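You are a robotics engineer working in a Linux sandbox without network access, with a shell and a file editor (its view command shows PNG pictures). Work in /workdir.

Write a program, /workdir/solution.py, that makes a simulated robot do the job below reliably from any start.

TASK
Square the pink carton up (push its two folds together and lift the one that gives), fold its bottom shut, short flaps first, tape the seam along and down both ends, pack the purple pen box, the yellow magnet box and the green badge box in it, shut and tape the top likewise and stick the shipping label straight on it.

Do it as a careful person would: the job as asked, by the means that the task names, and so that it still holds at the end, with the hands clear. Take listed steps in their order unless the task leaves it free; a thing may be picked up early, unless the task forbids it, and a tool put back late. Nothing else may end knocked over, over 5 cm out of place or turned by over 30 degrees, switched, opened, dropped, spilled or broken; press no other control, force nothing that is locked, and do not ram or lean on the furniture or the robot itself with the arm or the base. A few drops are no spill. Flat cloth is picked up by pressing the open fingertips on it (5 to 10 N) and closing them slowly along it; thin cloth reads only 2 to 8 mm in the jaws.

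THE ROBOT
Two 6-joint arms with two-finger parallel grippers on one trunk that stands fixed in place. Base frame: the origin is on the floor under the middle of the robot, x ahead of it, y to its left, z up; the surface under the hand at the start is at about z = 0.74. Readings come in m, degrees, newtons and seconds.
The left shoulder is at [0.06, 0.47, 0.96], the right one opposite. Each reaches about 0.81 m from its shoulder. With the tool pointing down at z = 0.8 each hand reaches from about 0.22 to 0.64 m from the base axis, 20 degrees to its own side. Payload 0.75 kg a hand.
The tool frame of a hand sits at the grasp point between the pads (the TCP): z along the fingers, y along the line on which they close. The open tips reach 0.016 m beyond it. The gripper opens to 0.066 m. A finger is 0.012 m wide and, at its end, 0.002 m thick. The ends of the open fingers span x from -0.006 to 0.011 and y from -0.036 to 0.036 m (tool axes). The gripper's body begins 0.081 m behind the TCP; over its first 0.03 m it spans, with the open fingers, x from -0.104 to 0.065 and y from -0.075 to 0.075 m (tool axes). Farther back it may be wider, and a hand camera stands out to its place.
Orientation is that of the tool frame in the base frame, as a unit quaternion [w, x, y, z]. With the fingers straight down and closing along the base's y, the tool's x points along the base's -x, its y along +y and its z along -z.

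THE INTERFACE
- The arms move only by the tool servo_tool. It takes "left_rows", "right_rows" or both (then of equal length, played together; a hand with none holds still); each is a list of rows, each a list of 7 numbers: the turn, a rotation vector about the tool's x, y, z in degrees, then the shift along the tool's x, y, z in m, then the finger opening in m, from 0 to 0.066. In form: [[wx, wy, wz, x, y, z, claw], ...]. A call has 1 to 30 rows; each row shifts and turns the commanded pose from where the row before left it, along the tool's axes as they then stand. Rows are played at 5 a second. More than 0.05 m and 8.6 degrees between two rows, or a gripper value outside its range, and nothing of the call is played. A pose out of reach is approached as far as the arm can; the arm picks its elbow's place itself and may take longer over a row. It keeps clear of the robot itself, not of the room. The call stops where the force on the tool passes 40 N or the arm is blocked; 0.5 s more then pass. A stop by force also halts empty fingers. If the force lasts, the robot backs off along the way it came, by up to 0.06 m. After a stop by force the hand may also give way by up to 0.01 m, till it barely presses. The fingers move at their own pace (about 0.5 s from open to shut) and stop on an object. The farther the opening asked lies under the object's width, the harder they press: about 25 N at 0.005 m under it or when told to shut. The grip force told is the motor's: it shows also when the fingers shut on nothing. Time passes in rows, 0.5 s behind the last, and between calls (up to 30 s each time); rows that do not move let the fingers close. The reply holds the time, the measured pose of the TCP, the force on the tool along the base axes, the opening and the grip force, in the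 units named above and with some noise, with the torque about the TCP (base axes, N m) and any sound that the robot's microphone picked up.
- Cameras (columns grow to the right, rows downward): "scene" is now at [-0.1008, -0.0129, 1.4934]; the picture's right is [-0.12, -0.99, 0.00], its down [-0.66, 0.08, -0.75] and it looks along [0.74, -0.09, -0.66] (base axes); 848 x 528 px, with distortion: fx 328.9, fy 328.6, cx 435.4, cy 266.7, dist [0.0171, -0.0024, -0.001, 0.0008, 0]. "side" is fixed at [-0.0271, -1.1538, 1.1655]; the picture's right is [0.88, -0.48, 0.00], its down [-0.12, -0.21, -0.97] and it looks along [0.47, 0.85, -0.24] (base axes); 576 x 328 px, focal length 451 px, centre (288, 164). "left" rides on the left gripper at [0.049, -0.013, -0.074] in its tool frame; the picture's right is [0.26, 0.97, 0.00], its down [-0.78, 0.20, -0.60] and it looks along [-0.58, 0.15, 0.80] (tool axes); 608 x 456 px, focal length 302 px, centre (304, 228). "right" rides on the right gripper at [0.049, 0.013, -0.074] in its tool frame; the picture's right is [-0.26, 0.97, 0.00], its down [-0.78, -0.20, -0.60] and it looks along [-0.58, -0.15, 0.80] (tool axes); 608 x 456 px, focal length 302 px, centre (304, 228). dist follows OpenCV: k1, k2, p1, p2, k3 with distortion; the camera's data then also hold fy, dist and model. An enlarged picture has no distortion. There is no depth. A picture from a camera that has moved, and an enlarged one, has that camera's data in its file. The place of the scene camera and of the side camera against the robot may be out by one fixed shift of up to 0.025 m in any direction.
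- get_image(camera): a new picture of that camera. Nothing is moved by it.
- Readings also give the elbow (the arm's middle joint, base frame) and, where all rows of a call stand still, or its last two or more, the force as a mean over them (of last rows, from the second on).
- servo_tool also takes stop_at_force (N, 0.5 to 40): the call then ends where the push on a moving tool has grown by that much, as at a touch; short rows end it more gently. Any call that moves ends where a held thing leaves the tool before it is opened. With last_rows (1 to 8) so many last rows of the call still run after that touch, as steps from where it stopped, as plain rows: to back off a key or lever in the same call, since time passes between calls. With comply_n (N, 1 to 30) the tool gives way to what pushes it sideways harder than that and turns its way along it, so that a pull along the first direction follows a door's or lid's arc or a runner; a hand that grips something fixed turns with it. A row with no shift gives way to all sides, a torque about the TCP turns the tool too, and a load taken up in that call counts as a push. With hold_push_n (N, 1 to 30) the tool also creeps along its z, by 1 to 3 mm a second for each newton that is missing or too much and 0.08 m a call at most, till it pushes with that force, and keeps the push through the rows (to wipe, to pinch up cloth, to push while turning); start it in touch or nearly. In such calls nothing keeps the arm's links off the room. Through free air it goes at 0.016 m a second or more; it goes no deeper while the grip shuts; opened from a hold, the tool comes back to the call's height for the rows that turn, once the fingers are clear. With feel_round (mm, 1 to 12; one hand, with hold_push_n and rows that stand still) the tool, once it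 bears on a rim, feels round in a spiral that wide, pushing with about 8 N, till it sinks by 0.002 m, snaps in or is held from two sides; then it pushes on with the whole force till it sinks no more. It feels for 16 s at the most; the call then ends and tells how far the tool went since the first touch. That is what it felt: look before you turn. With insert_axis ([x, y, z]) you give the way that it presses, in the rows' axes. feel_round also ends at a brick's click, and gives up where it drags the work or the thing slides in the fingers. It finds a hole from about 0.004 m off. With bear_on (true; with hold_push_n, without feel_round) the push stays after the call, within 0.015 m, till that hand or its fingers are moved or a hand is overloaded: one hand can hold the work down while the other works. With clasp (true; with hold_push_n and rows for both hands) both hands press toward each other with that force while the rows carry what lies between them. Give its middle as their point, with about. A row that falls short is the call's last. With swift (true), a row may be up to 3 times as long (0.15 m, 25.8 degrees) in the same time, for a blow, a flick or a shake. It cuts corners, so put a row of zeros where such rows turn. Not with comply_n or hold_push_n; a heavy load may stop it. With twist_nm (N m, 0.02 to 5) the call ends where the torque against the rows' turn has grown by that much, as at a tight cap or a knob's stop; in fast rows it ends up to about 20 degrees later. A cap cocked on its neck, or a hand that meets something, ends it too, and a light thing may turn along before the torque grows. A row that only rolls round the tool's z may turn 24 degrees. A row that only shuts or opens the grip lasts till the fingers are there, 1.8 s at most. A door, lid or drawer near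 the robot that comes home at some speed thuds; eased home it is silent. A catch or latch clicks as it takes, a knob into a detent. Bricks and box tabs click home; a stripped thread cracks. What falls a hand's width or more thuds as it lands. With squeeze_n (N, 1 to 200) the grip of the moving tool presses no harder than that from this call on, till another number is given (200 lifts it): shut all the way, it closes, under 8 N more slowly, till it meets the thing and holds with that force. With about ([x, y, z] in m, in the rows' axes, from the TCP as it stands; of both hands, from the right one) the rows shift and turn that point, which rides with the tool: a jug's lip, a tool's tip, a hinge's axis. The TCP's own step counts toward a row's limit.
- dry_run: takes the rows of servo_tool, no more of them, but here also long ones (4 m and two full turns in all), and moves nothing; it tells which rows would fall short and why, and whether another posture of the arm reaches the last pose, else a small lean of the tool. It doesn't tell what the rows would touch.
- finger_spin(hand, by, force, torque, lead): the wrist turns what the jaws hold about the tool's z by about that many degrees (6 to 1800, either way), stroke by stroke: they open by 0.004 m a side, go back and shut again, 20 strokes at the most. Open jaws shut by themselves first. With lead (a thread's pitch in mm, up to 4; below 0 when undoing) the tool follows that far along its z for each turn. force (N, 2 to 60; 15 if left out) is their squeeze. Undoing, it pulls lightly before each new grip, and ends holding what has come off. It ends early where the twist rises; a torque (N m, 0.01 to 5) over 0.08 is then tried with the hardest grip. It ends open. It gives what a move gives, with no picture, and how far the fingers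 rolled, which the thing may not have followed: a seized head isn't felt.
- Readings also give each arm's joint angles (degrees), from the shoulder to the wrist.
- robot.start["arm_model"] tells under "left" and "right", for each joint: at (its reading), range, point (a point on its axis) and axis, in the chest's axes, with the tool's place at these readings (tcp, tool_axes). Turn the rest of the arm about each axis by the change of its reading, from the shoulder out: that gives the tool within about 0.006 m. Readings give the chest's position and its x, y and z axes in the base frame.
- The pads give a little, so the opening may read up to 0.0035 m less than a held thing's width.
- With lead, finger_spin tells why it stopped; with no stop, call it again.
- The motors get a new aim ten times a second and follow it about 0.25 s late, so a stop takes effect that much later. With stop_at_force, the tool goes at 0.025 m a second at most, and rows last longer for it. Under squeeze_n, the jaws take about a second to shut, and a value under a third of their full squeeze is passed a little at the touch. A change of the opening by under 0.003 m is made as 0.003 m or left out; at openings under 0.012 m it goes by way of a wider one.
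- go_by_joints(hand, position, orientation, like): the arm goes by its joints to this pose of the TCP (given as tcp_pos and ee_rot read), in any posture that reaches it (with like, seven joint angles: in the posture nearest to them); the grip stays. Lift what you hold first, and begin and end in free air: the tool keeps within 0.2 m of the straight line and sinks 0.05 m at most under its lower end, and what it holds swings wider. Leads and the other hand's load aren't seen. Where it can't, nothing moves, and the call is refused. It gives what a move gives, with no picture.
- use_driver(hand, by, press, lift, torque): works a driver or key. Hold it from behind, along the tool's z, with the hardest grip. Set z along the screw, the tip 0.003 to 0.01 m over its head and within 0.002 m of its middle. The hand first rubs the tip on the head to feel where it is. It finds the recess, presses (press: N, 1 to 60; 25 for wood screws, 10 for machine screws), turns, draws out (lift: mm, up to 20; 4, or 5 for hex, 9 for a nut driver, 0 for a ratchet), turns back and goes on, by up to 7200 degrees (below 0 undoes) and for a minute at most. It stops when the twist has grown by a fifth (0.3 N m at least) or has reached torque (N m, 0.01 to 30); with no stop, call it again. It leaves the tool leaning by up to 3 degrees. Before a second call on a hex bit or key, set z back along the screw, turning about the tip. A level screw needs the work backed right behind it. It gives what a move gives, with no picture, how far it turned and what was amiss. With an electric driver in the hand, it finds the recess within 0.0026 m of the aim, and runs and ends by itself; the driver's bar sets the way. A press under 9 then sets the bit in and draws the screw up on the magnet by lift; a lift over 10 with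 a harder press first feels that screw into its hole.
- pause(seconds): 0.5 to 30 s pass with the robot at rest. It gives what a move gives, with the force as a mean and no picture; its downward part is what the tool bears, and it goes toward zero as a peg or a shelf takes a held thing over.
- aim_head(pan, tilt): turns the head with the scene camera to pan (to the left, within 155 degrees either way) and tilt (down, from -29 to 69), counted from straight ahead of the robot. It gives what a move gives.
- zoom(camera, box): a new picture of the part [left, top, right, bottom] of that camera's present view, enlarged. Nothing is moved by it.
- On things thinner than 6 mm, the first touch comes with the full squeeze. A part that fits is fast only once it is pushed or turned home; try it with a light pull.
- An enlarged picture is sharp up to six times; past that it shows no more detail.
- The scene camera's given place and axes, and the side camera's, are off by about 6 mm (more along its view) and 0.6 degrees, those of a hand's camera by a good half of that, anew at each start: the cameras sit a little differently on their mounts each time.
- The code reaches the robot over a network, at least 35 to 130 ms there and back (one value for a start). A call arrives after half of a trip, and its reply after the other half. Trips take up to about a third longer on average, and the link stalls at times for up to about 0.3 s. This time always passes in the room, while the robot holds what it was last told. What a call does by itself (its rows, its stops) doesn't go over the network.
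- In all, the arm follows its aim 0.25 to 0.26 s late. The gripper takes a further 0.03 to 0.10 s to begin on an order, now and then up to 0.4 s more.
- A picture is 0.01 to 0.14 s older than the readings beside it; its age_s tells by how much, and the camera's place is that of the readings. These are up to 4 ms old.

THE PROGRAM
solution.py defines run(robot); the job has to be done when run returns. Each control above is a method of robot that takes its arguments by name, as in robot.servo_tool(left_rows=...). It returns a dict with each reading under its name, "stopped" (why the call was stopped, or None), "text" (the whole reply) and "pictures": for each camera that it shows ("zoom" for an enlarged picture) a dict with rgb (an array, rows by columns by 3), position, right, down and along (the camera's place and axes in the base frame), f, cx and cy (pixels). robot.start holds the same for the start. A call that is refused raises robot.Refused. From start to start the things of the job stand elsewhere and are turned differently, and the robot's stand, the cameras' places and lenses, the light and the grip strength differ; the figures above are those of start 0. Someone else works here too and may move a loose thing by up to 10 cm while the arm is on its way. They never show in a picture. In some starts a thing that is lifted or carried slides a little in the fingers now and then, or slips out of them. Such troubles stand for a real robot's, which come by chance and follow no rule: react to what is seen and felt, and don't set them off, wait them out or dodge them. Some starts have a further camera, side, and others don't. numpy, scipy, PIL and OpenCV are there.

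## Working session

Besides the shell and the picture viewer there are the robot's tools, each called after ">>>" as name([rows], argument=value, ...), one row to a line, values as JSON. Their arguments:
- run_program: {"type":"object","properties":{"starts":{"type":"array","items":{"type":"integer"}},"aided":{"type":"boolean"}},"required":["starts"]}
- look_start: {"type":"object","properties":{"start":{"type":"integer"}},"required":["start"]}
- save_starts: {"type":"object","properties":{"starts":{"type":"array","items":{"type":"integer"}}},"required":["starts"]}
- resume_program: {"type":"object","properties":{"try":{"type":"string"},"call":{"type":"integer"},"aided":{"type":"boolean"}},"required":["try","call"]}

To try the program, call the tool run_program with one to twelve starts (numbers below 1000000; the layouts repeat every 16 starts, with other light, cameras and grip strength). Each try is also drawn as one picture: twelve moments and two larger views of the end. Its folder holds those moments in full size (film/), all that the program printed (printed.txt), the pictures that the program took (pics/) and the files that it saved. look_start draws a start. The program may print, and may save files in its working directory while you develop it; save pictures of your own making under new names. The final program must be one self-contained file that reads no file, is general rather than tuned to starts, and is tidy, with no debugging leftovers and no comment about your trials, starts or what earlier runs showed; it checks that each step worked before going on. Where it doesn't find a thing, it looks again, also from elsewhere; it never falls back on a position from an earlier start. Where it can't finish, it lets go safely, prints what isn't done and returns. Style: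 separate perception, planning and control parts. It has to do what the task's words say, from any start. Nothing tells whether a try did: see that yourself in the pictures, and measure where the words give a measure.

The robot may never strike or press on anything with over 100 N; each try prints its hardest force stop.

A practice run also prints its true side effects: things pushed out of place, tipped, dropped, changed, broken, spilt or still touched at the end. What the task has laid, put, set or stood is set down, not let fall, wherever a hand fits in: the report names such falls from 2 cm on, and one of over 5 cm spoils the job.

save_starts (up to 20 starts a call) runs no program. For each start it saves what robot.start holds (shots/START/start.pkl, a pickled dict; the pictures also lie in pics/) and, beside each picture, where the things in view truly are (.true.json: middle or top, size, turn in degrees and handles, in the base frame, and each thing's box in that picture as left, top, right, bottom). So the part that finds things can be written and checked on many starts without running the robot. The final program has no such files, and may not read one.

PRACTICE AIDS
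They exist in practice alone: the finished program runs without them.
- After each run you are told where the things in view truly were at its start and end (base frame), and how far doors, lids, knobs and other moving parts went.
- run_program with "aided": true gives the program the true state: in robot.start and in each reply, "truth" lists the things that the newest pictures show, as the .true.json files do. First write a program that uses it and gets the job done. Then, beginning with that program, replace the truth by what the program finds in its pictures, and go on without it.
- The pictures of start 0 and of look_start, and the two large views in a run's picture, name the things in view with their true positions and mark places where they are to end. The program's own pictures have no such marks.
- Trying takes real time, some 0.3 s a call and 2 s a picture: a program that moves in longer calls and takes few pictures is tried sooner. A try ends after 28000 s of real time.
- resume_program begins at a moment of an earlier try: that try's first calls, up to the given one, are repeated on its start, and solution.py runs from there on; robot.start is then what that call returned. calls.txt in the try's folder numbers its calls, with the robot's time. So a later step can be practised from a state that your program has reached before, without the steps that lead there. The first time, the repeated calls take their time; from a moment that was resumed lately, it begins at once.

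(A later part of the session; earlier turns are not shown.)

```bash
cd /workdir; cat dev/plan.py
```

```text
from core import *

# ------------------------------------------------------- the things' shapes

TABLE = 0.74
LENGTH, WIDTH, HEIGHT, FLAP, CARD = 0.24, 0.17, 0.101, 0.085, 0.004
SHORT_HINGE, LONG_HINGE = 0.0465, 0.0515     # from the carton's middle, along its tube
LID = LONG_HINGE + CARD / 2                  # the outside of the shut long flaps
ON_FLAPS, UPRIGHT = TABLE + FLAP + LONG_HINGE, TABLE + LID    # height of the carton's middle
ROLLER = 0.012
BOXES = {'purple': (0.165, 0.036, 0.03), 'yellow': (0.075, 0.05, 0.032), 'green': (0.055, 0.05, 0.036)}
HAND_SHAPE = np.array([[0, s * 0.036, TIP] for s in (-1, 1)] + [[0, s * 0.076, -0.08] for s in (-1, 1)] + [[0.064, 0, -0.07], [-0.104, 0, -0.09]])
LABEL, FEEDER = (0.114, 0.076), (0.118, 0.12, 0.075)


class Place(namedtuple('Place', 'middle yaw size', defaults=[None])):
    """An upright frame: u along the thing, a across it to the left."""

    @property
    def u(self):
        return along(self.yaw)

    @property
    def a(self):
        return along(self.yaw + 90)

    def at(self, u=0.0, a=0.0, z=0.0):
        return self.middle + self.u * u + self.a * a + Z * z

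    def toward(self, other, t):
        return Place(self.middle + (other.middle - self.middle) * t, self.yaw + wrap(other.yaw - self.yaw) * t)

    def near(self, other, distance, turn, period=360):
        return np.linalg.norm(other.middle - self.middle) < distance and abs(wrap(other.yaw - self.yaw, period)) < turn


# ---------------------------------------------------------------- planning

def tips(point, R, grip=None, push=(0, 0, 0)):
    """The way that puts the fingertips at point."""
    return Way(point - R @ Z * TIP, R, grip, np.array(push, float))


def follow(hand, q, ways):
    """The least room, in degrees, that the joints have along the ways when they begin at q."""
    room = joint_room(q)
    for a, b in zip(ways, ways[1:]):
        steps = 1 + int(max(np.linalg.norm(b.p - a.p) / 0.03, angle_between(a.R, b.R) / 10))
        for t in np.arange(1, steps + 1) / steps:
            after = inverse(hand, a.p + (b.p - a.p) * t, slerp(a.R, b.R, t), q)
            if after is None:
                return -90.0
            room, q = min(room, joint_room(after), 45 - np.abs(after - q).max(), abs(after[4]) - 4), after
    return room


def best_posture(hand, ways):
    """The joints to begin with that leave most room along the ways, and that room."""
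    q = inverse(hand, ways[0].p, ways[0].R, np.array([0, 0, 90, 0, 60, 0]))
    if q is None:
        return None, -90.0
    postures = (q, np.r_[q[:3], wrap(q[3] + 180), -q[4], wrap(q[5] + 180)])
    return max(((q, follow(hand, q, ways)) for q in postures), key=lambda result: min(result[1], 15) + (result[0][4] > 0))


def in_a_row(plan):
    """A plan is a list of ways, or a tuple of such lists, one for each stage."""
    return sum(plan, []) if isinstance(plan, tuple) else plan


def roomiest(hand, plans):
    """The first plan that leaves the joints room enough, or else the one that leaves most."""
    best = None
    for plan in plans:
        room = best_posture(hand, in_a_row(plan))[1]
        if best is None or room > best[0]:
            best = room, plan
        if room >= 12:
            break
    return best[1]


def lifted(way, by):
    return Way(way.p + by, way.R, way.grip, np.zeros(3))


def plan_retreat(hand, q, back):
    """Back along the fingers, and then up as far as is needed to clear the carton and the arm reaches."""
    p, R = forward(hand, q)
    ways = [Way(p, R)]
    for point in [p - R @ Z * back + Z * 0.01] + [np.r_[(p - R @ Z * back)[:2], z] for z in np.arange(p[2] + 0.06, 1.09, 0.04)]:
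        if follow(hand, q, ways + [Way(point, R)]) > 1:
            ways.append(Way(point, R))
    return ways


def flap_point(carton, inward, angle, radius, off=0.0):
    """A point off the outside of the upper flap that shuts toward inward, and the way to push it."""
    long = abs(inward @ carton.a) > 0.5
    hinge = carton.at(z=LONG_HINGE if long else SHORT_HINGE) - inward * ((WIDTH if long else LENGTH) + CARD) / 2
    normal = inward * cosd(angle) - Z * sind(angle)
    return hinge + (Z * cosd(angle) + inward * sind(angle)) * radius - normal * off, normal


def plan_showing(hand, eye):
    """Postures in which the shut fingers show their point to the eye."""
    s = HANDS[hand]
    for x, y, z, toward, lean in ((0.4, 0.32, 0.85, 180, 20), (0.32, 0.3, 0.93, -70, 80), (0.52, 0.3, 0.87, -90, 45),
                                  (0.42, 0, 0.85, -90, 35), (0.43, -0.01, 0.96, -112, 85), (0.3, 0.05, 1, -95, 45),
                                  (0.36, 0.2, 0.86, 90, 35), (0.46, 0.2, 0.93, -10, 88), (0.3, -0.1, 0.94, -25, 88)):
        point = np.array([x, s * y, z])
        yield tips(point, frame(leaning(along(s * toward), lean) @ Z, x=eye - point), SHUT)


def plan_overlook(hand, point, nearest):
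    """The hand points straight down from short of a point, which its camera sees."""
    toward = unit((point - shoulder(hand)) * [1, 1, 0])
    return roomiest(hand, ([Way(np.r_[point[:2], TABLE + 0.255] - toward * (nearest + more), leaning(toward, 0), OPEN)]
                           for more in (0, 0.03, 0.06, 0.1, 0.15)))


def outline(place, step=0.01):
    """Points round a thing's footprint."""
    us, across = (np.linspace(-s / 2, s / 2, int(s / step) + 2) for s in place.size[:2])
    return np.array([place.at(u, a) for u in us for a in across if u in us[[0, -1]] or a in across[[0, -1]]])


def distance_to(points, places):
    """How far the nearest of the points lies from the things' footprints."""
    return min(np.linalg.norm(np.maximum(np.abs((points - place.middle) @ np.array([place.u, place.a]).T)
                                         - np.array(place.size[:2]) / 2, 0), axis=1).min() for place in places)


def plan_box_grip(box, pitch, roll=0.0, above=0.0, grip=None):
    """The fingertips on both long sides of a box."""
    return tips(box.at(z=above), rot(box.u, roll) @ leaning(box.u, pitch), grip)


def choose_box_grip(box, others, pitch):
    """The box's frame turned to suit the left hand, and the hand's pitch and roll: as near to upright as it reaches."""
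    best = None
    for turn in range(0, 360, 90 if box.size[0] < OPEN - 0.01 else 180):
        place = box._replace(yaw=wrap(box.yaw + turn))
        crowded = max(0, 0.015 - distance_to(np.array([place.at(u, a) for u in (-0.012, 0.012) for a in (-0.045, 0.045)]), others))
        for more in (0, 8, -8, 16, -16, 24, -24, 36, -36):
            for roll in (0, 5, -5, 10, -10, 20, -20):
                ways = [plan_box_grip(place, pitch + more, roll, above) for above in (0.09, 0)]
                cost = abs(more) + 3 * abs(roll) + abs(wrap(place.yaw + 30)) / 10 + 4000 * crowded + 15 * (turn % 180 > 0)
                if (best is None or cost < best[0]) and best_posture('left', ways)[1] > 8:
                    best = cost, place, pitch + more, roll
    require(best is not None, 'a box is out of reach')
    return best[1:]


def plan_parking(box, others):
    """The nearest free place to the left of the work."""
    places = [Place(np.array([x, y, box.middle[2]]), -15, box.size) for x in (0.38, 0.42, 0.46, 0.5) for y in np.arange(0.27, 0.43, 0.025)]

    def cost(place):
        crowded = max(0, 0.045 - distance_to(outline(place), others))
        return np.linalg.norm(place.middle - box.middle) + 20 * crowded + 5 * max(0, 0.36 - place.at(-box.size[0] / 2)[0])
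    return min(places, key=cost)


def plan_drag(flat, goal, hand):
    """A hand comes down on the flat carton, draws it to goal and rises again."""
    def ways(u, z, swing, lean):
        def on(place, above, push=(0, 0, 0)):
            return tips(place.at(u, 0, z + above), leaning(along(place.yaw + swing), lean), OPEN, push)
        pull = 3 * unit(goal.at(u) - flat.at(u)) - Z * 9
        return [on(flat, 0.09), on(flat, 0.015), on(flat, 0, -Z * 9), *(on(flat.toward(goal, t), 0, pull) for t in (0.1, 0.4, 0.7, 1)),
                on(goal, 0, -Z * 6), on(goal, 0.003), on(goal, 0.09)]
    if hand == 'right':
        return ways(0.2, 0.015, 90, 12)
    return roomiest(hand, (ways(-0.075, 0.011, swing, lean) for swing, lean in ((25, 30), (45, 33), (60, 36), (60, 42))))


def plan_fold(flat, hand, point, lean, push=(0, 0, 0)):
    """Both fingers of a hand against a fold, with the edge of their flanks at point."""
    s = HANDS[hand]
    R = frame(s * flat.u * sind(lean) - Z * cosd(lean), x=-flat.u)
    p = point - R @ fold_contact(hand)
    lowest = min((p + R @ [x, 0, TIP])[2] for x in (-0.005, 0.01))
    return Way(p + Z * max(0, TABLE - lowest), R, OPEN, np.array(push, float))


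def fold_contact(hand):
    """Where a fold meets the fingers' flanks, in the tool's axes."""
    return np.array([-0.005, 0, 0.013] if hand == 'left' else [0.011, 0, 0.008])


def plan_corner(flat, fold, angle, push):
    """The right hand's flanks over the corner that rises as the tube opens to angle from its left fold."""
    lean, up = np.interp(angle, (30, 75, 92), (4, -18, -38)), np.interp(angle, (30, 92), (0, 0.012))
    corner = fold + flat.u * (LENGTH + CARD) + (flat.u * cosd(angle) + Z * sind(angle)) * (WIDTH + CARD)
    way = plan_fold(flat, 'right', corner, lean, push)
    return way._replace(p=way.p - way.R @ [0.31 * up, 0, -up])


def plan_pinch(carton, hand, flare, lean, grip=None, out=0.0, force=0.0):
    """A hand round the edge of the long flap of its side, with the flap turned outward by flare."""
    s = HANDS[hand]
    point, normal = flap_point(carton, -s * carton.a, -flare, FLAP - 0.024)
    R = rot(carton.u, -s * (3 + 0.45 * min(flare, 20))) @ leaning(carton.u, lean)
    return tips(point - carton.u * 0.07 + carton.a * s * out, R, grip, -normal * force)


def plan_carry(carton, goal, hand, flare, bend):
    """A hand's ways to pinch its flap, to draw the carton to goal, and to bend the flap outward and let go."""
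    def stages(lean):
        take = plan_pinch(carton, hand, flare, lean)
        draw = [lifted(plan_pinch(carton.toward(goal, t), hand, flare, lean), Z * 0.004) for t in np.linspace(0, 1, 5)]
        bent = [plan_pinch(goal, hand, angle, lean, 0.03, 0.013, angle / 14) for angle in (25, 50) if bend]
        free = plan_pinch(goal, hand, 22 if bend else flare, lean, 0.05)
        return ([lifted(take, Z * 0.05)._replace(grip=OPEN), take], draw + [plan_pinch(goal, hand, flare, lean)],
                bent, [free, lifted(free, Z * 0.05)])
    return roomiest(hand, map(stages, (30, 34, 38, 42) if hand == 'left' else (-5, -15)))


def plan_short_flap(carton, hand, last):
    """From outside the short flap at the hand's end to well past shut, with the fingers' ends square to it at first."""
    inward, ways = HANDS[hand] * carton.u, []
    for angle, radius, lean, swing, off, force in (
            (0, 0.066, 74, 0, 0.035, 0), (3, 0.066, 74, 0, 0.004, 1), (30, 0.064, 62, 0, 0.004, 3), (55, 0.058, 46, 0, 0.004, 4),
            (90, 0.05, 28, -10, 0.005, 4), (120, 0.047, 14, -20, 0.008, 4), (last, 0.047, 5, -20, 0.011, 4)):
        point, normal = flap_point(carton, inward, angle, radius, off)
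        ways.append(tips(point, leaning(rot(Z, swing) @ inward, lean), 0.025, normal * force))
    return ways


def plan_long_flap(carton, hand, stances):
    inward, ways = -HANDS[hand] * carton.a, []
    for angle, radius, lean, off, force in stances:
        point, normal = flap_point(carton, inward, angle, radius, off)
        swing = np.interp(angle, (30, 90), (4, 14)) if hand == 'left' else max(0, -22 - carton.yaw) + np.interp(angle, (0, 30, 55), (0, 4, 0))
        ways.append(tips(point - carton.u * (0.005 if hand == 'left' else 0.02), leaning(rot(Z, swing) @ inward, lean), 0.04, normal * force))
    return ways


def plan_hold(carton, stances):
    """The left hand's fingertips over the carton's top, leaning in from its near end or, swung round, from its side."""
    return [tips(carton.at(u, a, LID + z), leaning(along(carton.yaw - swing), lean), grip, -Z * force)
            for u, a, z, swing, lean, grip, force in stances]


def plan_wedge(carton):
    """The fingers' flanks lie over the near short flap's hinge, which keeps that flap down and the carton in place."""
    above, near, down = plan_hold(carton, [(-0.1, 0.028, z, 8, 58, 0.014, 0) for z in (0.1, 0.03)] + [(-0.093, 0.028, -0.002, 8, 58, 0.014, 0)])
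    return [above, near] + [down._replace(push=-Z * 9 - carton.u * 1.5 - carton.a * brace) for brace in (0, 1, 1.5, 1, 0)]


def plan_back_stop(carton):
    """Close to the left long flap's hinge the left hand takes up the push on the right one."""
    return plan_long_flap(carton, 'left', [(0, 0.1, 80, 0.075, 0), (0, 0.034, 86, 0.04, 0), (0, 0.034, 86, 0.012, 0.3)] + [
        (0, radius, 86, 0.006, force) for radius, force in ((0.031, 2.5), (0.03, 3.9), (0.03, 2.6), (0.03, 0.5))])


def plan_first_flap(carton):
    return plan_long_flap(carton, 'right', [(0, 0.1, 80, 0.075, 0), (0, 0.068, 88, 0.06, 0), (0, 0.068, 88, 0.04, 0), (0, 0.065, 84, 0.005, 2.5),
                                            (30, 0.062, 62, 0.005, 4.5), (55, 0.06, 45, 0.004, 4.5), (90, 0.058, 29, 0.003, 13)])


def plan_climb(carton):
    """From the wedge over the left long flap."""
    return plan_hold(carton, [(-0.105, 0.03, 0.04, 8, 52, 0.014, 0), (-0.11, 0.06, 0.115, 35, 34, 0.04, 0), (-0.03, 0.15, 0.115, 75, 55, 0.04, 0)])


def plan_second_flap(carton):
    return plan_long_flap(carton, 'left', [(0, 0.069, 86, 0.055, 0), (0, 0.069, 82, 0.006, 1.5), (30, 0.067, 65, 0.005, 4),
                                           (55, 0.063, 57, 0.005, 4.5), (90, 0.058, 52, 0.004, 7)])


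def plan_straddle(carton):
    """The left hand presses both long flaps down, a finger on each side of the seam."""
    return plan_long_flap(carton, 'left', [(60, 0.06, 55, 0.012, 0)]) + plan_hold(carton, [
        (-0.04, 0.06, 0.075, 60, 46, OPEN, 0), (-0.06, 0.035, 0.08, 35, 34, OPEN, 0), (-0.075, 0.01, 0.075, 10, 46, OPEN, 0),
        (-0.075, 0.006, 0.035, 10, 48, OPEN, 1), (-0.075, 0, 0.004, 10, 48, OPEN, 11)])


def plan_side_hold(carton):
    """The left hand keeps the carton in place, beside the tape's track."""
    return plan_hold(carton, [(-0.075, 0, 0.025, 10, 48, 0.02, 0), (-0.06, 0.066, 0.03, 35, 36, 0.012, 0),
                              (-0.01, 0.066, 0.025, 62, 48, 0.012, 0), (-0.01, 0.066, 0.003, 62, 48, 0.012, 13)])


def plan_clasp(middle, axis, half, turn, hand, tilt, force=0.0):
    """A hand on the wall that lies half from the middle along axis, rolled about the axis by turn."""
    inward = HANDS[hand] * axis
    R = rot(np.cross(Z, inward), tilt) @ rot(axis, turn) @ leaning(inward, 90)
    return tips(middle - inward * half, R, 0.05, inward * force)


def plan_slide(carton, goal):
    """Both hands clasp the carton by its long walls, as near to their middle as the left one reaches, and slide it to goal."""
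    def ways(hand, u):
        def on(share, off, above, force=0.0):
            place = carton.toward(goal, share)
            return plan_clasp(place.at(u, 0, 0.025 + above), -place.a, WIDTH / 2 + CARD + off, 0, hand, 16, force)
        return [on(0, 0.035, 0.13), on(0, 0.025, 0), *(on(share, 0, 0, 6.5) for share in (0, 0.5, 1)), on(1, 0.025, 0), on(1, 0.035, 0.13)]
    u = next((u for u in (-0.01, -0.035, -0.06) if best_posture('left', ways('left', u))[1] > 5), -0.085)
    return {hand: ways(hand, u) for hand in HANDS}


def plan_stand_up(tube, goal):
    """The left hand pinches the lying tube's upper long flap, and swings the tube onto its top flaps."""
    def ways(swing, side):
        def on(share, turn, bend, above=0.0, back=0.0, grip=None):
            place = tube.toward(goal, share)
            body, flap = rot(place.u, -turn), rot(place.u, bend - turn)
            height = TABLE + (LONG_HINGE + FLAP) * sind(turn) + (WIDTH / 2 + CARD) * cosd(turn)
            hinge = np.r_[place.middle[:2], height + above] + body @ (Z * (WIDTH + CARD) / 2 - place.a * LONG_HINGE)
            R = flap @ frame(along(place.yaw + 90 - swing), y=side * Z)
            return tips(hinge - place.u * 0.045 - flap @ place.a * (FLAP - 0.024) - R @ Z * back, R, grip)
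        return [on(0, 0, -8, 0.06, 0.06, OPEN), on(0, 0, -5, 0, 0.05), on(0, 0, -4),
                on(0, 8, 0, 0.012), on(0.1, 28, 2, 0.02), on(0.3, 50, 2, 0.02), on(0.65, 70, 2, 0.02), on(1, 90, 2, 0.018),
                on(1, 90, 0, -0.002), on(1, 90, 0, grip=0.04), on(1, 90, 0, 0, 0.06)]
    return roomiest('left', (ways(swing, side) for swing in (15, 24, 32) for side in (1, -1)))


def plan_turn_over(carton, goal, hand):
    """Clasp the carton by its long walls, and turn it onto its bottom."""
    half, first, last = WIDTH / 2 + CARD, carton.at(z=-0.012), goal.at(z=0.012)
    high, turn = carton.toward(goal, 0.5), 180 if hand == 'left' else 155
    high = Place(np.r_[high.middle[:2], 0.96], high.yaw)
    return [plan_clasp(*step[:4], hand, *step[4:]) for step in (
        (first + Z * 0.12, -carton.a, half + 0.06, turn, 15), (first, -carton.a, half + 0.025, turn, 10),
        (first, -carton.a, half, turn, 10, 6), (first + Z * 0.04, -carton.a, half, turn, 5, 6),
        *((high.middle, -high.a, half, turn - done, 0, 6) for done in (0, 60, 120, 180)),
        (last + Z * 0.025, -goal.a, half, turn - 180, 17, 6), (last, -goal.a, half, turn - 180, 20, 6),
        (last, -goal.a, half + 0.03, turn - 180, 20), (last + Z * 0.15, -goal.a, half + 0.07, turn - 180, 25))]


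PACKING = {'purple': (-0.033, -0.04, 5, -22), 'yellow': (-0.056, 0.032, -7, 17), 'green': (0.018, 0.032, 12, 17)}


def plan_packing(carton, name, size, above, force=0.0):
    """The left hand with a box over its place in the carton, leaning so as to clear the flaps."""
    u, a, pitch, roll = PACKING[name]
    _, width, height = size
    rest = 2 * CARD - LID + (height * cosd(roll) + width * abs(sind(roll))) / 2
    u, pitch = np.interp(above, (0.02, 0.07), (u, u / 3)), np.interp(above, (0.02, 0.11), (pitch, max(pitch, 3)))
    roll = np.interp(above, (0.11, 0.21), (roll, min(roll, -8)))
    return plan_box_grip(Place(carton.at(u, a, rest), carton.yaw), pitch, roll, above)._replace(push=-Z * force)


GUN_GRIP, GUN_MASS, GUN_WEIGHT = np.array([-0.19, 0.033, -0.004]), np.array([-0.12, 0.045, 0]), 4.5
GUN_ROLL, GUN_HANDLE = np.array([-0.107, 0.0615, 0]), np.array([-0.235, 0.033, 0])
GUN_PLATE = np.array([[x, y, -0.028] for x, y in ((-0.185, 0.016), (-0.185, 0.07), (-0.073, 0.07), (0.003, 0.006), (-0.003, -0.004))])
GUN_RESTS = ((0, 0), (0, 180), (22, -90), (6, 90))    # rise of the roller's end and turn about the handle
GUN_LEVEL = 0.029    # of its middle plane, as it lies
GUN_FLEX = 8.5       # degrees by which the handle yields in the fingers, per N m
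GUN_PRY = 3400       # degrees by which it turns in a weak grip, per m that it pries the fingers apart
GUN_CREEP = 0.01     # how far it creeps through them while a strip is laid
GRIP_AXES = frame([cosd(92), 0, -sind(92)], x=X)


class Hold(namedtuple('Hold', 'grip axes')):
    """The gun's grip point and its axes (x from the handle to the roller, y toward the blade) in the tool's axes."""

    @property
    def roller(self):
        return self.grip - self.axes @ GUN_GRIP

    def moved(self, aside, swing):
        return Hold(self.grip + self.axes @ Z * aside, self.axes @ rot(Y, swing))

    def twisted(self, degrees):
        return Hold(self.grip, self.axes @ rot(Z, degrees))


FRESH_HOLD = Hold(np.zeros(3), GRIP_AXES.T @ rot(Z, -2))


def plan_gun_lift(gun):
    """From above the lying gun to its handle, and on till it stands upright on its roller."""
    lying = rot(Z, gun.yaw)
    grip = Way(gun.middle + lying @ GUN_GRIP, lying @ rot(X, 8) @ GRIP_AXES, 0.05, np.zeros(3))
    end, raised = -Z * 0.026, []
    for roll, pitch, yaw, up in ((18, 10, -10, 0), (40, 16, -25, 0), (70, 24, -40, 0.001), (88, 30, -48, 0.003), (90, 35, -52, 0.07)):
        R = rot(Z, yaw) @ lying @ rot(Y, pitch) @ rot(X, roll)
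        raised.append(Way(gun.middle + end + Z * (up + ROLLER * sind(roll)) + R @ (GUN_GRIP - end), R @ GRIP_AXES, SHUT, np.zeros(3)))
    return [lifted(grip, Z * 0.12), lifted(grip, Z * 0.035), grip], raised


def plan_gun_pinch(point, across, pitch, roll, side):
    """The fingers close along the heading across, pitched toward where a gun that lies on its plate has its roller."""
    ahead = along(across - 90)
    return Way(point, rot(ahead, roll) @ frame(ahead * sind(pitch) - Z * cosd(pitch), y=side * along(across)), None, np.zeros(3))


def plan_gun_fetches(roller, axes, place):
    """Plans for a fallen gun, the best first: each has the ways down to it, those to carry it and those to lay it down."""
    on_edge = abs(axes[2, 1]) > abs(axes[2, 2])
    across, ahead = heading(axes[:, 2 if on_edge else 1]), along(heading(axes[:, 0]))
    handle, head, clearing = roller + axes @ [-0.25, 0.033, 0], roller + axes @ [-0.008, 0.008, 0], place.at(-0.19, 0.033)

    def hang_and_lay(grip, side, turn):
        hanging = clearing + Z * 0.285
        return ([grip._replace(p=np.r_[(0.8 * handle + 0.2 * hanging)[:2], hanging[2]])]
                + [plan_gun_pinch(hanging, across + turn * t, 0, 0, side) for t in np.linspace(0, 1, 4)],
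                [plan_gun_pinch(place.at(-0.25 * cosd(slope), 0.033, 0.25 * sind(slope) + above), across + turn, lean, 0, side)
                 for slope, above, lean in ((58, 0.04, 50), (52, 0, 45), (25, 0, 25), (0, 0, 8))])

    def tip_over(grip, side, turn):
        there = clearing - rot(Z, turn) @ ahead * 0.1 + Z * 0.015
        return ([lifted(grip, Z * 0.01), plan_gun_pinch(there + along(across + turn) * 0.03, across + turn, 0, 0, side)],
                [plan_gun_pinch(there, across + turn, 0, 48, side)])

    def haul(grip, side, turn):
        return [grip], [plan_gun_pinch(np.r_[(clearing + ahead * 0.12)[:2], grip.p[2] + 0.003], across, 0, 0, side)]

    home = wrap(place.yaw + 90 - across)
    by_handle = (handle, tip_over, (0, 50, -50)) if on_edge else (handle, hang_and_lay, (home, home - 360 * np.sign(home)))
    for point, move, turns in (by_handle, (head + Z * 0.008, haul, (0,))):
        for roll, pitch, side, turn in product((0, 12, -12, 22, -22), (0, 20, -20, 35, -35), (1, -1), turns):
            grip = plan_gun_pinch(point, across, pitch, roll, side)
            yield [lifted(grip, Z * above) for above in (0.11, 0.04, 0)], *move(grip, side, turn)


def choose_gun_fetch(roller, axes, place, carton):
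    """The first plan that the right arm reaches with the hand clear of the carton."""
    for plan in plan_gun_fetches(roller, axes, place):
        grip = plan[0][-1]
        low = [point for point in grip.p + HAND_SHAPE @ grip.R.T if point[2] < carton.middle[2] + LID + FLAP / 2]
        if distance_to(np.array(low), [carton]) > 0.005 and best_posture('right', in_a_row(plan))[1] > 6:
            return plan
    raise Trouble('the tape gun lies out of reach')


def gun_flex(axes, push):
    """The turn of the gun in the fingers, in its own axes, under its weight and a push of its roller."""
    torque = np.cross(GUN_MASS - GUN_GRIP, axes.T @ -Z * GUN_WEIGHT) + np.cross(-GUN_GRIP, axes.T @ -np.asarray(push, float))
    return rot(Z, GUN_FLEX * torque[2])


def gun_axes(travel, tilt):
    """The gun upright, its handle leaning by tilt toward the way of travel."""
    return frame(np.cross(Z, travel), x=-Z * cosd(tilt) - travel * sind(tilt))


def gun_way(hold, roller, travel, tilt, push=(0, 0, 0)):
    """The way that puts the gun's roller at a point."""
    axes = gun_axes(travel, tilt)
    R = axes @ gun_flex(axes, push).T @ hold.axes.T
    return Way(roller + axes @ GUN_GRIP - R @ hold.grip, R, SHUT, np.array(push, float))


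def held_gun(hold, p, R, push):
    """The roller and the axes of the gun in a tool at p, R."""
    unloaded = R @ hold.axes
    axes = unloaded @ gun_flex(unloaded, push)
    return p + R @ hold.grip - axes @ GUN_GRIP, axes


def plan_tape(carton, hold, u, z, tilt, along_push=0.0, down=0.0, a=0.0):
    return gun_way(hold, carton.at(u, a, LID + z), -carton.u, tilt, carton.u * along_push - Z * down)


def top_tilt(u):
    return float(np.interp(u, (-0.09, -0.03, 0.04, 0.106), (43, 35, 25, 15)))


def plan_gun_approach(carton, hold):
    """Low over the table, round the carton's corner to its far end."""
    low = TABLE + 0.06 - carton.at(z=LID)[2]
    return [plan_tape(carton, hold, 0.19, low, tilt, a=a) for a, tilt in ((-0.2, 30), (-0.13, 0))] + [plan_tape(carton, hold, 0.19, -0.044, -15, a=-0.13)]


def plan_gun_return(carton, hold, roller):
    """The gun's ways to get clear of the carton, and those toward its place."""
    u, a, z = np.array([carton.u, carton.a, Z]) @ (roller - carton.at(z=LID))
    beside = plan_tape(carton, hold, 0.19, TABLE + 0.06 - carton.at(z=LID)[2], 30, a=-0.2)
    if u > LENGTH / 2 or a < -WIDTH / 2:
        return [plan_tape(carton, hold, 0.19, z, -5, a=min(a, side)) for side in (0, -0.13)], [beside]
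    past = [plan_tape(carton, hold, 0.14, 0.04, 30, a=-0.15), beside]
    if u > -0.1:
        return [plan_tape(carton, hold, u, 0.05, np.interp(u, (-0.09, 0.1), (45, 12)))], past
    over = plan_tape(carton, hold, -0.05, 0.06, 25)
    return ([plan_tape(carton, hold, *stance) for stance in ((-0.155, z, 42), (-0.18, max(z, -0.02), 42), (-0.18, 0.05, 35))],
            [over._replace(R=rot(carton.u, 16) @ over.R)] + past)


def plan_far_look(carton):
    """The right hand's camera looks at the carton's far end."""
    points = (carton.at(u, a, LID + 0.025) for u, a in ((0.225, -0.11), (0.205, -0.125), (0.19, -0.145)))
    return roomiest('right', ([Way(point, leaning(unit((carton.at(LENGTH / 2) - point) * [1, 1, 0]), 0), OPEN)] for point in points))


def plan_label_grip(label, u, z, tilt, grip=None):
    """The left hand's fingertips above and under a label, u from its near end."""
    return tips(label.at(u - LABEL[0] / 2, 0, z), frame(label.u * cosd(tilt) - Z * sind(tilt), x=-label.a), grip)


def plan_peeling(label):
    """The ways to the end of the label that stands out from its feeder, and those that lift it off."""
    return ([plan_label_grip(label, u, z, 18, 0.03) for u, z in ((-0.04, 0.08), (-0.03, 0), (0.012, 0))],
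            [plan_label_grip(label, u, z, 18) for u, z in ((0.012, 0.03), (0, 0.08), (-0.06, 0.14))])


def label_spot(carton):
    return Place(carton.at(0, -0.039, LID), carton.yaw)


def plan_laying(carton):
    """The drooping label's free end touches down first; then the hand sinks, lets go and draws back."""
    return [plan_label_grip(label_spot(carton), *stance) for stance in (
        (0.03, 0.15, 18), (0.03, 0.08, 18), (0.03, 0.056, 18), (0.02, 0.035, 22), (0.015, 0.012, 28),
        (0.015, 0.016, 28, 0.016), (-0.03, 0.025, 28), (-0.05, 0.12, 35))]


def plan_smoothing(label, u, above, force=0.0):
    return tips(label.at(u, 0, above), leaning(label.u, -15), 0.045, -Z * force)
```

```bash
cd /workdir; head -c 20000 dev/job.py
```

```text
from vision import *

# ------------------------------------------------------- control of the job

HOME = {hand: Way(np.array([0.33, 0.47 * s, 1.09]), leaning(X, 12), OPEN, np.zeros(3)) for hand, s in HANDS.items()}


def see(*tags): pass  # dev
def part(plans, first, last=None):
    return {hand: ways[first:last] for hand, ways in plans.items()}


class Hands(Arms):
    """The moves that every step uses."""

    def enter(self, **plans):
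        """Bring hands through free air to the first of their ways, in the posture that suits them all."""
        ways = {hand: in_a_row(plan) for hand, plan in plans.items()}
        for hand, w in ways.items():
            posture, room = best_posture(hand, w)
            if room < 5: print('   room', hand, round(room))  # dev
            require(posture is not None, f'the {hand} arm does not reach its work')
            self.jump(hand, w[0].p, w[0].R, posture)
        self.move(**{hand: w[0] for hand, w in ways.items()})
        self.settle(*ways)

    def home(self, *hands):
        for hand in hands:
            self[hand].contact, self[hand].load = Z * TIP, []
            self.jump(hand, HOME[hand].p, HOME[hand].R, [0, 0, 90, 0, 70, 0])

    def bear(self, *hands):
        """Shift the hands' ways along their push to where they meet the work, so that the push is as planned."""
        arms = [self[hand] for hand in hands]
        before = arms[0].way.p
        for _ in range(3):
            past = np.clip(np.mean([arm.miss @ unit(arm.way.push) for arm in arms]), -0.012, 0.012)
            print('   bear', hands, round(past * 1000))  # dev
            if abs(past) < 0.002:
                break
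            self.move(**{arm.hand: Way(arm.way.p + unit(arm.way.push) * past) for arm in arms}, speed=0.05)
        return arms[0].way.p - before

    def withdraw(self, hand, wider=0.016):
        """From wherever it is: let go, draw back and up, and go home."""
        arm = self[hand]
        arm.contact, arm.load = Z * TIP, []
        for back in (0.04, 0.02, 0):
            try:
                arm.replan()
                if arm.p[2] < 1.05:
                    self.fingers(hand, min(OPEN, arm.gap + wider))
                    self.move(**{hand: plan_retreat(hand, arm.q, back)}, speed=0.1)
                return self.home(hand)
            except Trouble as trouble:
                print(f'While the {hand} hand drew back: {trouble}')


class TapeGun:
    """Takes the tape gun in the right hand, runs it over the carton and lays it back."""

    POSTURE = [-11, 10, 105, -170, -60, -10]

    def __init__(self, hands, eyes):
        self.hands, self.eyes, self.arm = hands, eyes, hands['right']
        self.place = self.look(*Eyes.WHOLE)
        self.hold = self.track = self.level = self.force = self.gap = None
        self.taken = False

    def look(self, *where):
        roller, self.axes = self.eyes.find('tape gun', find_lying_gun, *(where or (self.place.at(-0.13, 0.03), 0.15)))
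        self.lying = Place(roller, heading(self.axes[:, 0]))
        return self.lying

    def is_in_place(self):
        """Where someone else has shifted the gun, that is its place from then on."""
        lying, on_plate = self.look(), self.axes[2, 2] > 0
        if on_plate and not self.taken and not lying.near(self.place, 0.035, 15) and lying.near(self.place, 0.15, 45):
            self.place = lying
        self.taken = not (on_plate and lying.near(self.place, 0.035, 15))
        return not self.taken

    def fetch(self, carton):
        """Bring a gun that has fallen back toward its place; held lightly, it hangs and can be laid on its plate."""
        hands = self.hands
        down, carry, lay = plan = choose_gun_fetch(self.lying.middle, self.axes, self.place, carton)
        hands.fingers('right', OPEN)
        hands.enter(right=plan)
        hands.move(right=down[1])
        hands.settle('right')
        hands.move(right=down[2], speed=0.05)
        hands.fingers('right', SHUT, 12)
        see('gun fetched', 'right')  # dev
        require(self.arm.gap > 0.012, 'the fingers have missed the tape gun')
        hands.move(right=carry, speed=0.1)
        see('gun hangs', 'right')  # dev
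        hands.fingers('right', SHUT)
        hands.move(right=lay, speed=0.08)
        see('gun laid', 'right')  # dev
        hands.withdraw('right', OPEN)

    @property
    def held(self):
        return self.hold is not None and 0.015 < self.arm.gap < 0.03

    def take(self, carton):
        require(self.is_in_place(), 'the tape gun is out of its place')
        hands, lying = self.hands, self.lying
        down, up = plan_gun_lift(lying)
        hands.jump('right', down[0].p, down[0].R, self.POSTURE)
        require(self.look().near(lying, 0.008, 3), 'the tape gun has moved')
        hands.move(right=down[:2])
        hands.settle('right')
        hands.move(right=down[2], speed=0.05)
        hands.fingers('right', SHUT)
        see('gun gripped', 'right')  # dev
        self.hold, self.track, self.level, self.taken = FRESH_HOLD, carton, carton.middle[2], True
        require(self.held, 'the fingers have missed the tape gun')
        self.gap = self.arm.gap
        self.force = float(np.clip(self.arm.reading['right_finger_force'] / 4, 5, 6))    # more would pry a weak grip open
        hands.move(right=up[:-1], speed=0.1, turn=25, rest=0)
        self.arm.contact, self.arm.load = self.hold.roller, [(self.hold.roller + self.hold.axes @ GUN_MASS, -Z * GUN_WEIGHT)]
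        hands.move(right=up[-1:] + plan_gun_approach(carton, self.hold))

    def sight(self):
        """See how the gun sits in the fingers."""
        arm = self.arm
        view = self.eyes.view(arm.p - Z * 0.06, 0.16)
        self.hold = find_held_gun(view, self.track, self.hold, arm.p, arm.R, arm.way.push) or self.hold

    def roll(self, *stances, twist=0.0, **how):
        """Take the gun through stances along its track, the hand twisted round the handle; gives what was heard."""
        hold = self.hold.twisted(twist)
        self.hands.sounds, self.arm.contact = '', hold.roller
        self.hands.move(right=[plan_tape(self.track, hold, *stance) for stance in stances], **{'speed': 0.035, **how})
        see('gun rolled', self, stances[-1], twist)  # dev
        return self.hands.sounds

    def takes(self, *stances, **how):
        """Whether the tape is heard to unroll on the way."""
        heard = self.roll(*stances, **how)
        require('snap' not in heard, 'the tape has torn')
        return 'rip' in heard

    def shift_track(self, by):
        self.track = self.track._replace(middle=self.track.middle + by)

    @property
    def pried(self):
        """Degrees by which the gun has turned in a weak grip, prying the fingers apart."""
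        return float(np.clip((self.arm.gap - self.gap - 0.0003) * GUN_PRY, 0, 25))

    def press_end(self, end, stance):
        """Press the roller on the far (1) or the near (-1) end, harder and twisting the hand on, till the tape takes."""
        twist = 0.0
        for _ in range(8):
            if self.takes(stance, twist=twist, speed=0.03, rest=2):
                return
            twist = end * (self.pried + min(self.pried, 3))
            self.shift_track(-self.track.u * end * 0.004)
        raise Trouble('the tape does not take on the end')

    def up_far_end(self):
        """Begin the strip on the far end, where the roller slides down as it is pressed on, and take it round the edge."""
        track = self.track
        self.shift_track(track.u * (0 if self.level > UPRIGHT else 0.005) - track.a * 0.005)
        self.roll((0.162, -0.014, -15), speed=0.08)
        self.sight()
        self.roll((0.156, -0.014, -32))
        self.hands.settle('right')
        self.roll((0.142, -0.014, -33))
        self.press_end(1, (0.136, -0.014, -33, -4.8, 1.5))
        self.track = track._replace(middle=track.at(0 if self.level > UPRIGHT else 0.005))
        self.takes((0.142, -0.012, -30), (0.139, 0.01, -14), (0.134, 0.03, -5), speed=0.03)
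        for _ in range(3):
            taken = self.land(0.102)
            if self.arm.miss[2] > -0.008:
                break
            self.shift_track(-self.track.u * 0.01)
        if not taken:
            self.land_again(0.102)

    def land(self, u, aside=0.0, force=6):
        """Lift the roller, aim it and set it on the seam; steered under load, the gun would swing in the fingers."""
        tilt = top_tilt(u)
        taken = self.takes((u + 0.008, 0.028, tilt - 6, -0.5, 0, aside))
        self.sight()
        return self.takes((u + 0.006, 0.028, tilt - 5, -0.5, 0, aside), (u, 0.014, tilt - 2, -0.5, 1, aside),
                          (u, 0.012, tilt, -0.5, force, aside), speed=0.03) or taken

    def land_again(self, u):
        self.shift_track(self.track.a * next((aside for aside in (0, -0.01, 0.01, 0) if self.land(u, aside, 8)), 0))

    def bear(self):
        self.shift_track(self.hands.bear('right'))
        require(self.track.middle[2] > self.level - 0.024, 'the roller is not on the top')

    def along_top(self, *stops):
        for u in stops:
            self.bear()
            if not self.takes((u, 0.012, top_tilt(u), 0, self.force)):
                self.land_again(u)

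    def down_near_end(self):
        """Feel for the near edge, roll down the end and tip the blade onto the tape."""
        self.bear()
        for u in np.arange(-0.11, -0.2, -0.012).round(3).tolist():
            self.roll((u, 0.012, 45, 0, self.force))
            if self.arm.miss[2] < -0.006:
                break
        else:
            raise Trouble('the roller does not find the near edge')
        self.shift_track(self.track.u * (u + 0.127))
        steep = 66 if self.level > UPRIGHT else 61
        self.roll((-0.137, -0.012, steep - 4), (-0.137, -0.032, steep))
        self.hands.move(left=Way(push=self.hands['left'].way.push - self.track.u * 2.5))
        self.press_end(-1, (-0.136, -0.032, steep + 1, 3.3, 1.4))
        self.roll((-0.136, -0.05, steep, 4, 1.6), twist=-self.pried, speed=0.03)
        require(any('snap' in self.roll((-0.136, -0.05, tilt, 3), twist=-self.pried, turn=12) for tilt in (48, 43, 38, 33, 28)),
                'the blade does not cut')

    def put_back(self):
        """From anywhere on its track; the left hand leaves the carton once the gun is clear of it."""
        hands = self.hands
        down, up = plan_gun_lift(self.place._replace(middle=self.place.at(-GUN_CREEP)))
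        if self.arm.load:
            clear, back = plan_gun_return(self.track, self.hold, self.arm.tip)
            hands.move(right=clear, speed=0.08)
            hands.withdraw('left')
            hands.move(right=back + up[-1:])
            hands.move(right=up[-2], speed=0.05)
            self.arm.contact, self.arm.load = Z * TIP, []
            hands.move(right=up[-3::-1], speed=0.1, turn=25, rest=0)
        hands.move(right=down[2]._replace(grip=SHUT, push=-Z * 2), speed=0.1, turn=25)
        see('gun laid', 'right')  # dev
        self.hold = None
        hands.fingers('right', 0.05)
        hands.move(right=down[1::-1], speed=0.1)
        hands.home('right')


class Job:
    """The steps of the job. Each looks at how things stand, acts, and looks again."""

    def __init__(self, robot):
        self.hands = Hands(robot)
        self.eyes = Eyes(self.hands)

    def steps(self):
        return [('look round', self.survey), ('make room', self.clear_table), ('square the carton up', self.stand_up),
                ('shut and tape its bottom', self.seal), ('turn it over', self.turn_over),
                *((f'pack the {name} box', partial(self.pack, name)) for name in BOXES),
                ('shut and tape its top', self.seal), ('stick the label on', self.stick_label), ('put the tape gun back', self.tidy_gun)]

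    def achieve(self, check, act, trouble, tries=4):
        """Act till the check finds that it has worked."""
        for _ in range(tries):
            if check():
                return
            try:
                act()
            except Trouble as setback:
                print(f'Setback: {setback}')
                see('setback')  # dev
                self.withdraw()
        require(check(), trouble)

    def withdraw(self):
        for hand in ('right', 'left'):
            self.hands.withdraw(hand)

    def hand_look(self, hand, plan):
        self.hands.enter(**{hand: plan})
        view = self.eyes.hand_view(hand)
        self.hands.home(hand)
        return view

    # ---- getting ready

    def survey(self):
        eyes = self.eyes
        self.hands.home(*HANDS)
        eyes.balance()
        self.achieve(lambda: eyes.correction.any(), self.calibrate, 'the fingertips are not to be seen', 2)
        for hand in HANDS:
            self.achieve(lambda: self.hands[hand].offset[5], partial(self.calibrate_roll, hand), f'the {hand} camera does not see the carton', 3)
        eyes.decoys = find_decoys(eyes.view(*eyes.WHOLE))
        self.front = max(0.4, eyes.find("table's edge", find_table_edge) + 0.095)
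        self.label = eyes.find('label', find_fed_label)
        self.gun = TapeGun(self.hands, eyes)
        print('   front', self.front, 'label', self.label, 'gun', self.gun.place)  # dev

    def calibrate(self):
        """Show the fingertips to the head's camera, and learn how the camera and the joints truly stand."""
        hands, sightings = self.hands, []
        for hand in HANDS:
            hands.fingers(hand, SHUT)
            for way in plan_showing(hand, self.eyes.overview['position']):
                hands.jump(hand, way.p, way.R, best_posture(hand, [way])[0])
                sightings += self.eyes.sighting(hand)
            hands.home(hand)
        found = calibration(sightings)
        require(found is not None, 'the sightings of the fingertips do not agree')
        self.eyes.correction, offsets = found
        for hand, offset in offsets.items():
            hands[hand].correct(np.r_[offset[:5], 0])
        print('   calibration', len(sightings), self.eyes.correction, offsets)  # dev

    def calibrate_roll(self, hand):
        """The hand's camera sees the carton turned by as much as the last joint is off."""
        hands, eyes = self.hands, self.eyes
        _, tube, opening = eyes.find('carton', find_tube)
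        misfit, seen, _ = match_tube(self.hand_look(hand, plan_overlook(hand, tube.middle, 0.19)), tube.middle, tube.yaw, opening, 1)
        print('   roll offset', hand, round(misfit, 3), np.round((seen.middle - tube.middle) * 1000), round(seen.yaw - tube.yaw, 1))  # dev
        require(misfit < 0.06 and seen.near(tube, 0.05, 10) and eyes.find('carton', find_tube)[1].near(tube, 0.006, 1.5), 'the cameras do not agree')
        hands[hand].correct(np.r_[np.zeros(5), HANDS[hand] * wrap(tube.yaw - seen.yaw)])

    def obstacles(self, name):
        feeder = Place(self.label.at(0.012), self.label.yaw, (0.145, 0.12))
        return [box for other, box in self.boxes.items() if other != name] + [feeder]

    def pick(self, name, pitch, others, then=()):
        """Take a box in the left hand; gives the box's frame, and the hand's pitch and roll on it."""
        hands = self.hands
        box, pitch, roll = choose_box_grip(self.boxes[name], others, pitch)
        hands.enter(left=[plan_box_grip(box, pitch, roll, above, OPEN) for above in (0.09, 0, 0.09)] + list(then))
        hands.move(left=plan_box_grip(box, pitch, roll, 0.06))
        hands.settle('left')
        seen = self.eyes.find(f'{name} box', lambda view: find_box(view, name), box.middle, 0.16)
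        print('   box', name, box, 'again', np.round((seen.middle - box.middle) * 1000), round(wrap(seen.yaw - box.yaw, 90)), pitch, roll)  # dev
        require(seen.near(box, 0.012, 10, 90), f'the {name} box has moved')
        hands.move(left=plan_box_grip(box, pitch, roll, -0.002), speed=0.07)
        hands.fingers('left', SHUT, 12)
        see('box gripped', 'left')  # dev
        require(hands['left'].gap > box.size[1] - 0.008, f'the fingers have missed the {name} box')
        return box, pitch, roll

    def set_down(self, spot, pitch, roll, height):
        """Lift the box in the left hand to a height, and put it on the table."""
        hands = self.hands
        hands.shift('left', Z * (spot.middle[2] + height - hands['left'].tip[2]))
        hands.move(left=[plan_box_grip(spot, pitch, roll, above) for above in (height, 0.012)], turn=60)
        hands.move(left=plan_box_grip(spot, pitch, roll, -0.003), speed=0.04)
        hands.fingers('left', OPEN)
        hands.shift('left', Z * 0.09)
        hands.home('left')

    def clear_table(self):
        """Move the boxes out of the left hand's way."""
        def in_the_way():
            return [name for name, box in self.boxes.items() if outline(box)[:, 1].min() < 0.21]

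        def is_clear():
            self.boxes = self.eyes.boxes(BOXES)
            return not in_the_way()

        def park():
            name = max(in_the_way(), key=lambda name: self.boxes[name].middle[1])
            box, pitch, roll = self.pick(name, 0, self.obstacles(name))
            self.set_down(plan_parking(box, self.obstacles(name)), pitch, roll, 0.055)

        self.achieve(is_clear, park, 'the boxes are in the way', 9)

    # ---- squaring up

    def drag(self, flat, goal):
        hands, plans = self.hands, {hand: plan_drag(flat, goal, hand) for hand in HANDS}
        hands.enter(**plans)
        hands.move(**part(plans, 1, 3))
        hands.move(**part(plans, 3, -2), speed=0.06, turn=15)
        hands.move(**part(plans, -2))
        hands.home(*HANDS)

    def pop(self, flat):
        """Push the two folds together, the right one upward, and rock the fingers till that fold gives."""
        hands, u = self.hands, flat.u
        fold = flat.at(-(LENGTH + CARD) / 2, 0, 0.004)
        span = u * (LENGTH + WIDTH + CARD) + Z * 0.005

        def beside(off, above, left_push=(0, 0, 0), right_push=(0, 0, 0)):
            return {'left': plan_fold(flat, 'left', fold - u * off + Z * above, 10, left_push),
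                    'right': plan_fold(flat, 'right', fold + span + u * off + Z * above, 10, right_push)}

        def press(tilt, force, more):
            hands.move(left=plan_fold(flat, 'left', fold, 23.6 + tilt + more, u * force - Z * 5),
                       right=plan_fold(flat, 'right', fold + rot(flat.a, -tilt) @ span, 17.4 - tilt + more, rot(flat.a, -tilt) @ u * -force),
                       speed=0.06, turn=15)
            see('pressed', flat, (tilt, force, more))  # dev
            return np.linalg.norm(hands['right'].tip - hands['left'].tip)

        hands.enter(left=[plan_fold(flat, 'left', fold - u * 0.02 + Z * z, lean) for z, lean in ((0.09, 20), (0, 10), (0, 47))],
                    right=[beside(0.02, z)['right'] for z in (0.09, 0)])
        hands.move(**beside(0.018, 0.015))
        hands.settle(*HANDS)
        hands.move(**beside(0.018, 0, -Z * 3, -Z), speed=0.05)
        hands.move(**beside(0, 0, u * 6 - Z * 3, -u * 6), speed=0.04)
        shut = press(10, 6, -12)
        rocking = [(force, more * sign) for force, sign in ((9, 1), (10.5, -1), (12, 1)) for more in range(-9, 10, 3)]
        require(any(press(12, force, more) < shut - 0.011 for force, more in rocking), 'the fold does not give')

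    def take_corner(self, flat, angle):
        """Put the hands to a tube that is partly open."""
        fold = flat.at(-(LENGTH + CARD) / 2, 0, 0.004)
        left, right = plan_fold(flat, 'left', fold, 38), plan_corner(flat, fold, angle, np.zeros(3))
        plans = {hand: [lifted(way, Z * above - flat.u * HANDS[hand] * 0.025) for above in (0.09, 0)]
                 for hand, way in (('left', left), ('right', right))}
        self.hands.enter(**plans)
        self.hands.move(**part(plans, 1), speed=0.08)
        self.hands.move(left=left, right=right, speed=0.04)

    def open_out(self, flat, first):
        """Lift the fold till the tube is square, and on beyond, so that it springs back no further than square."""
      
```

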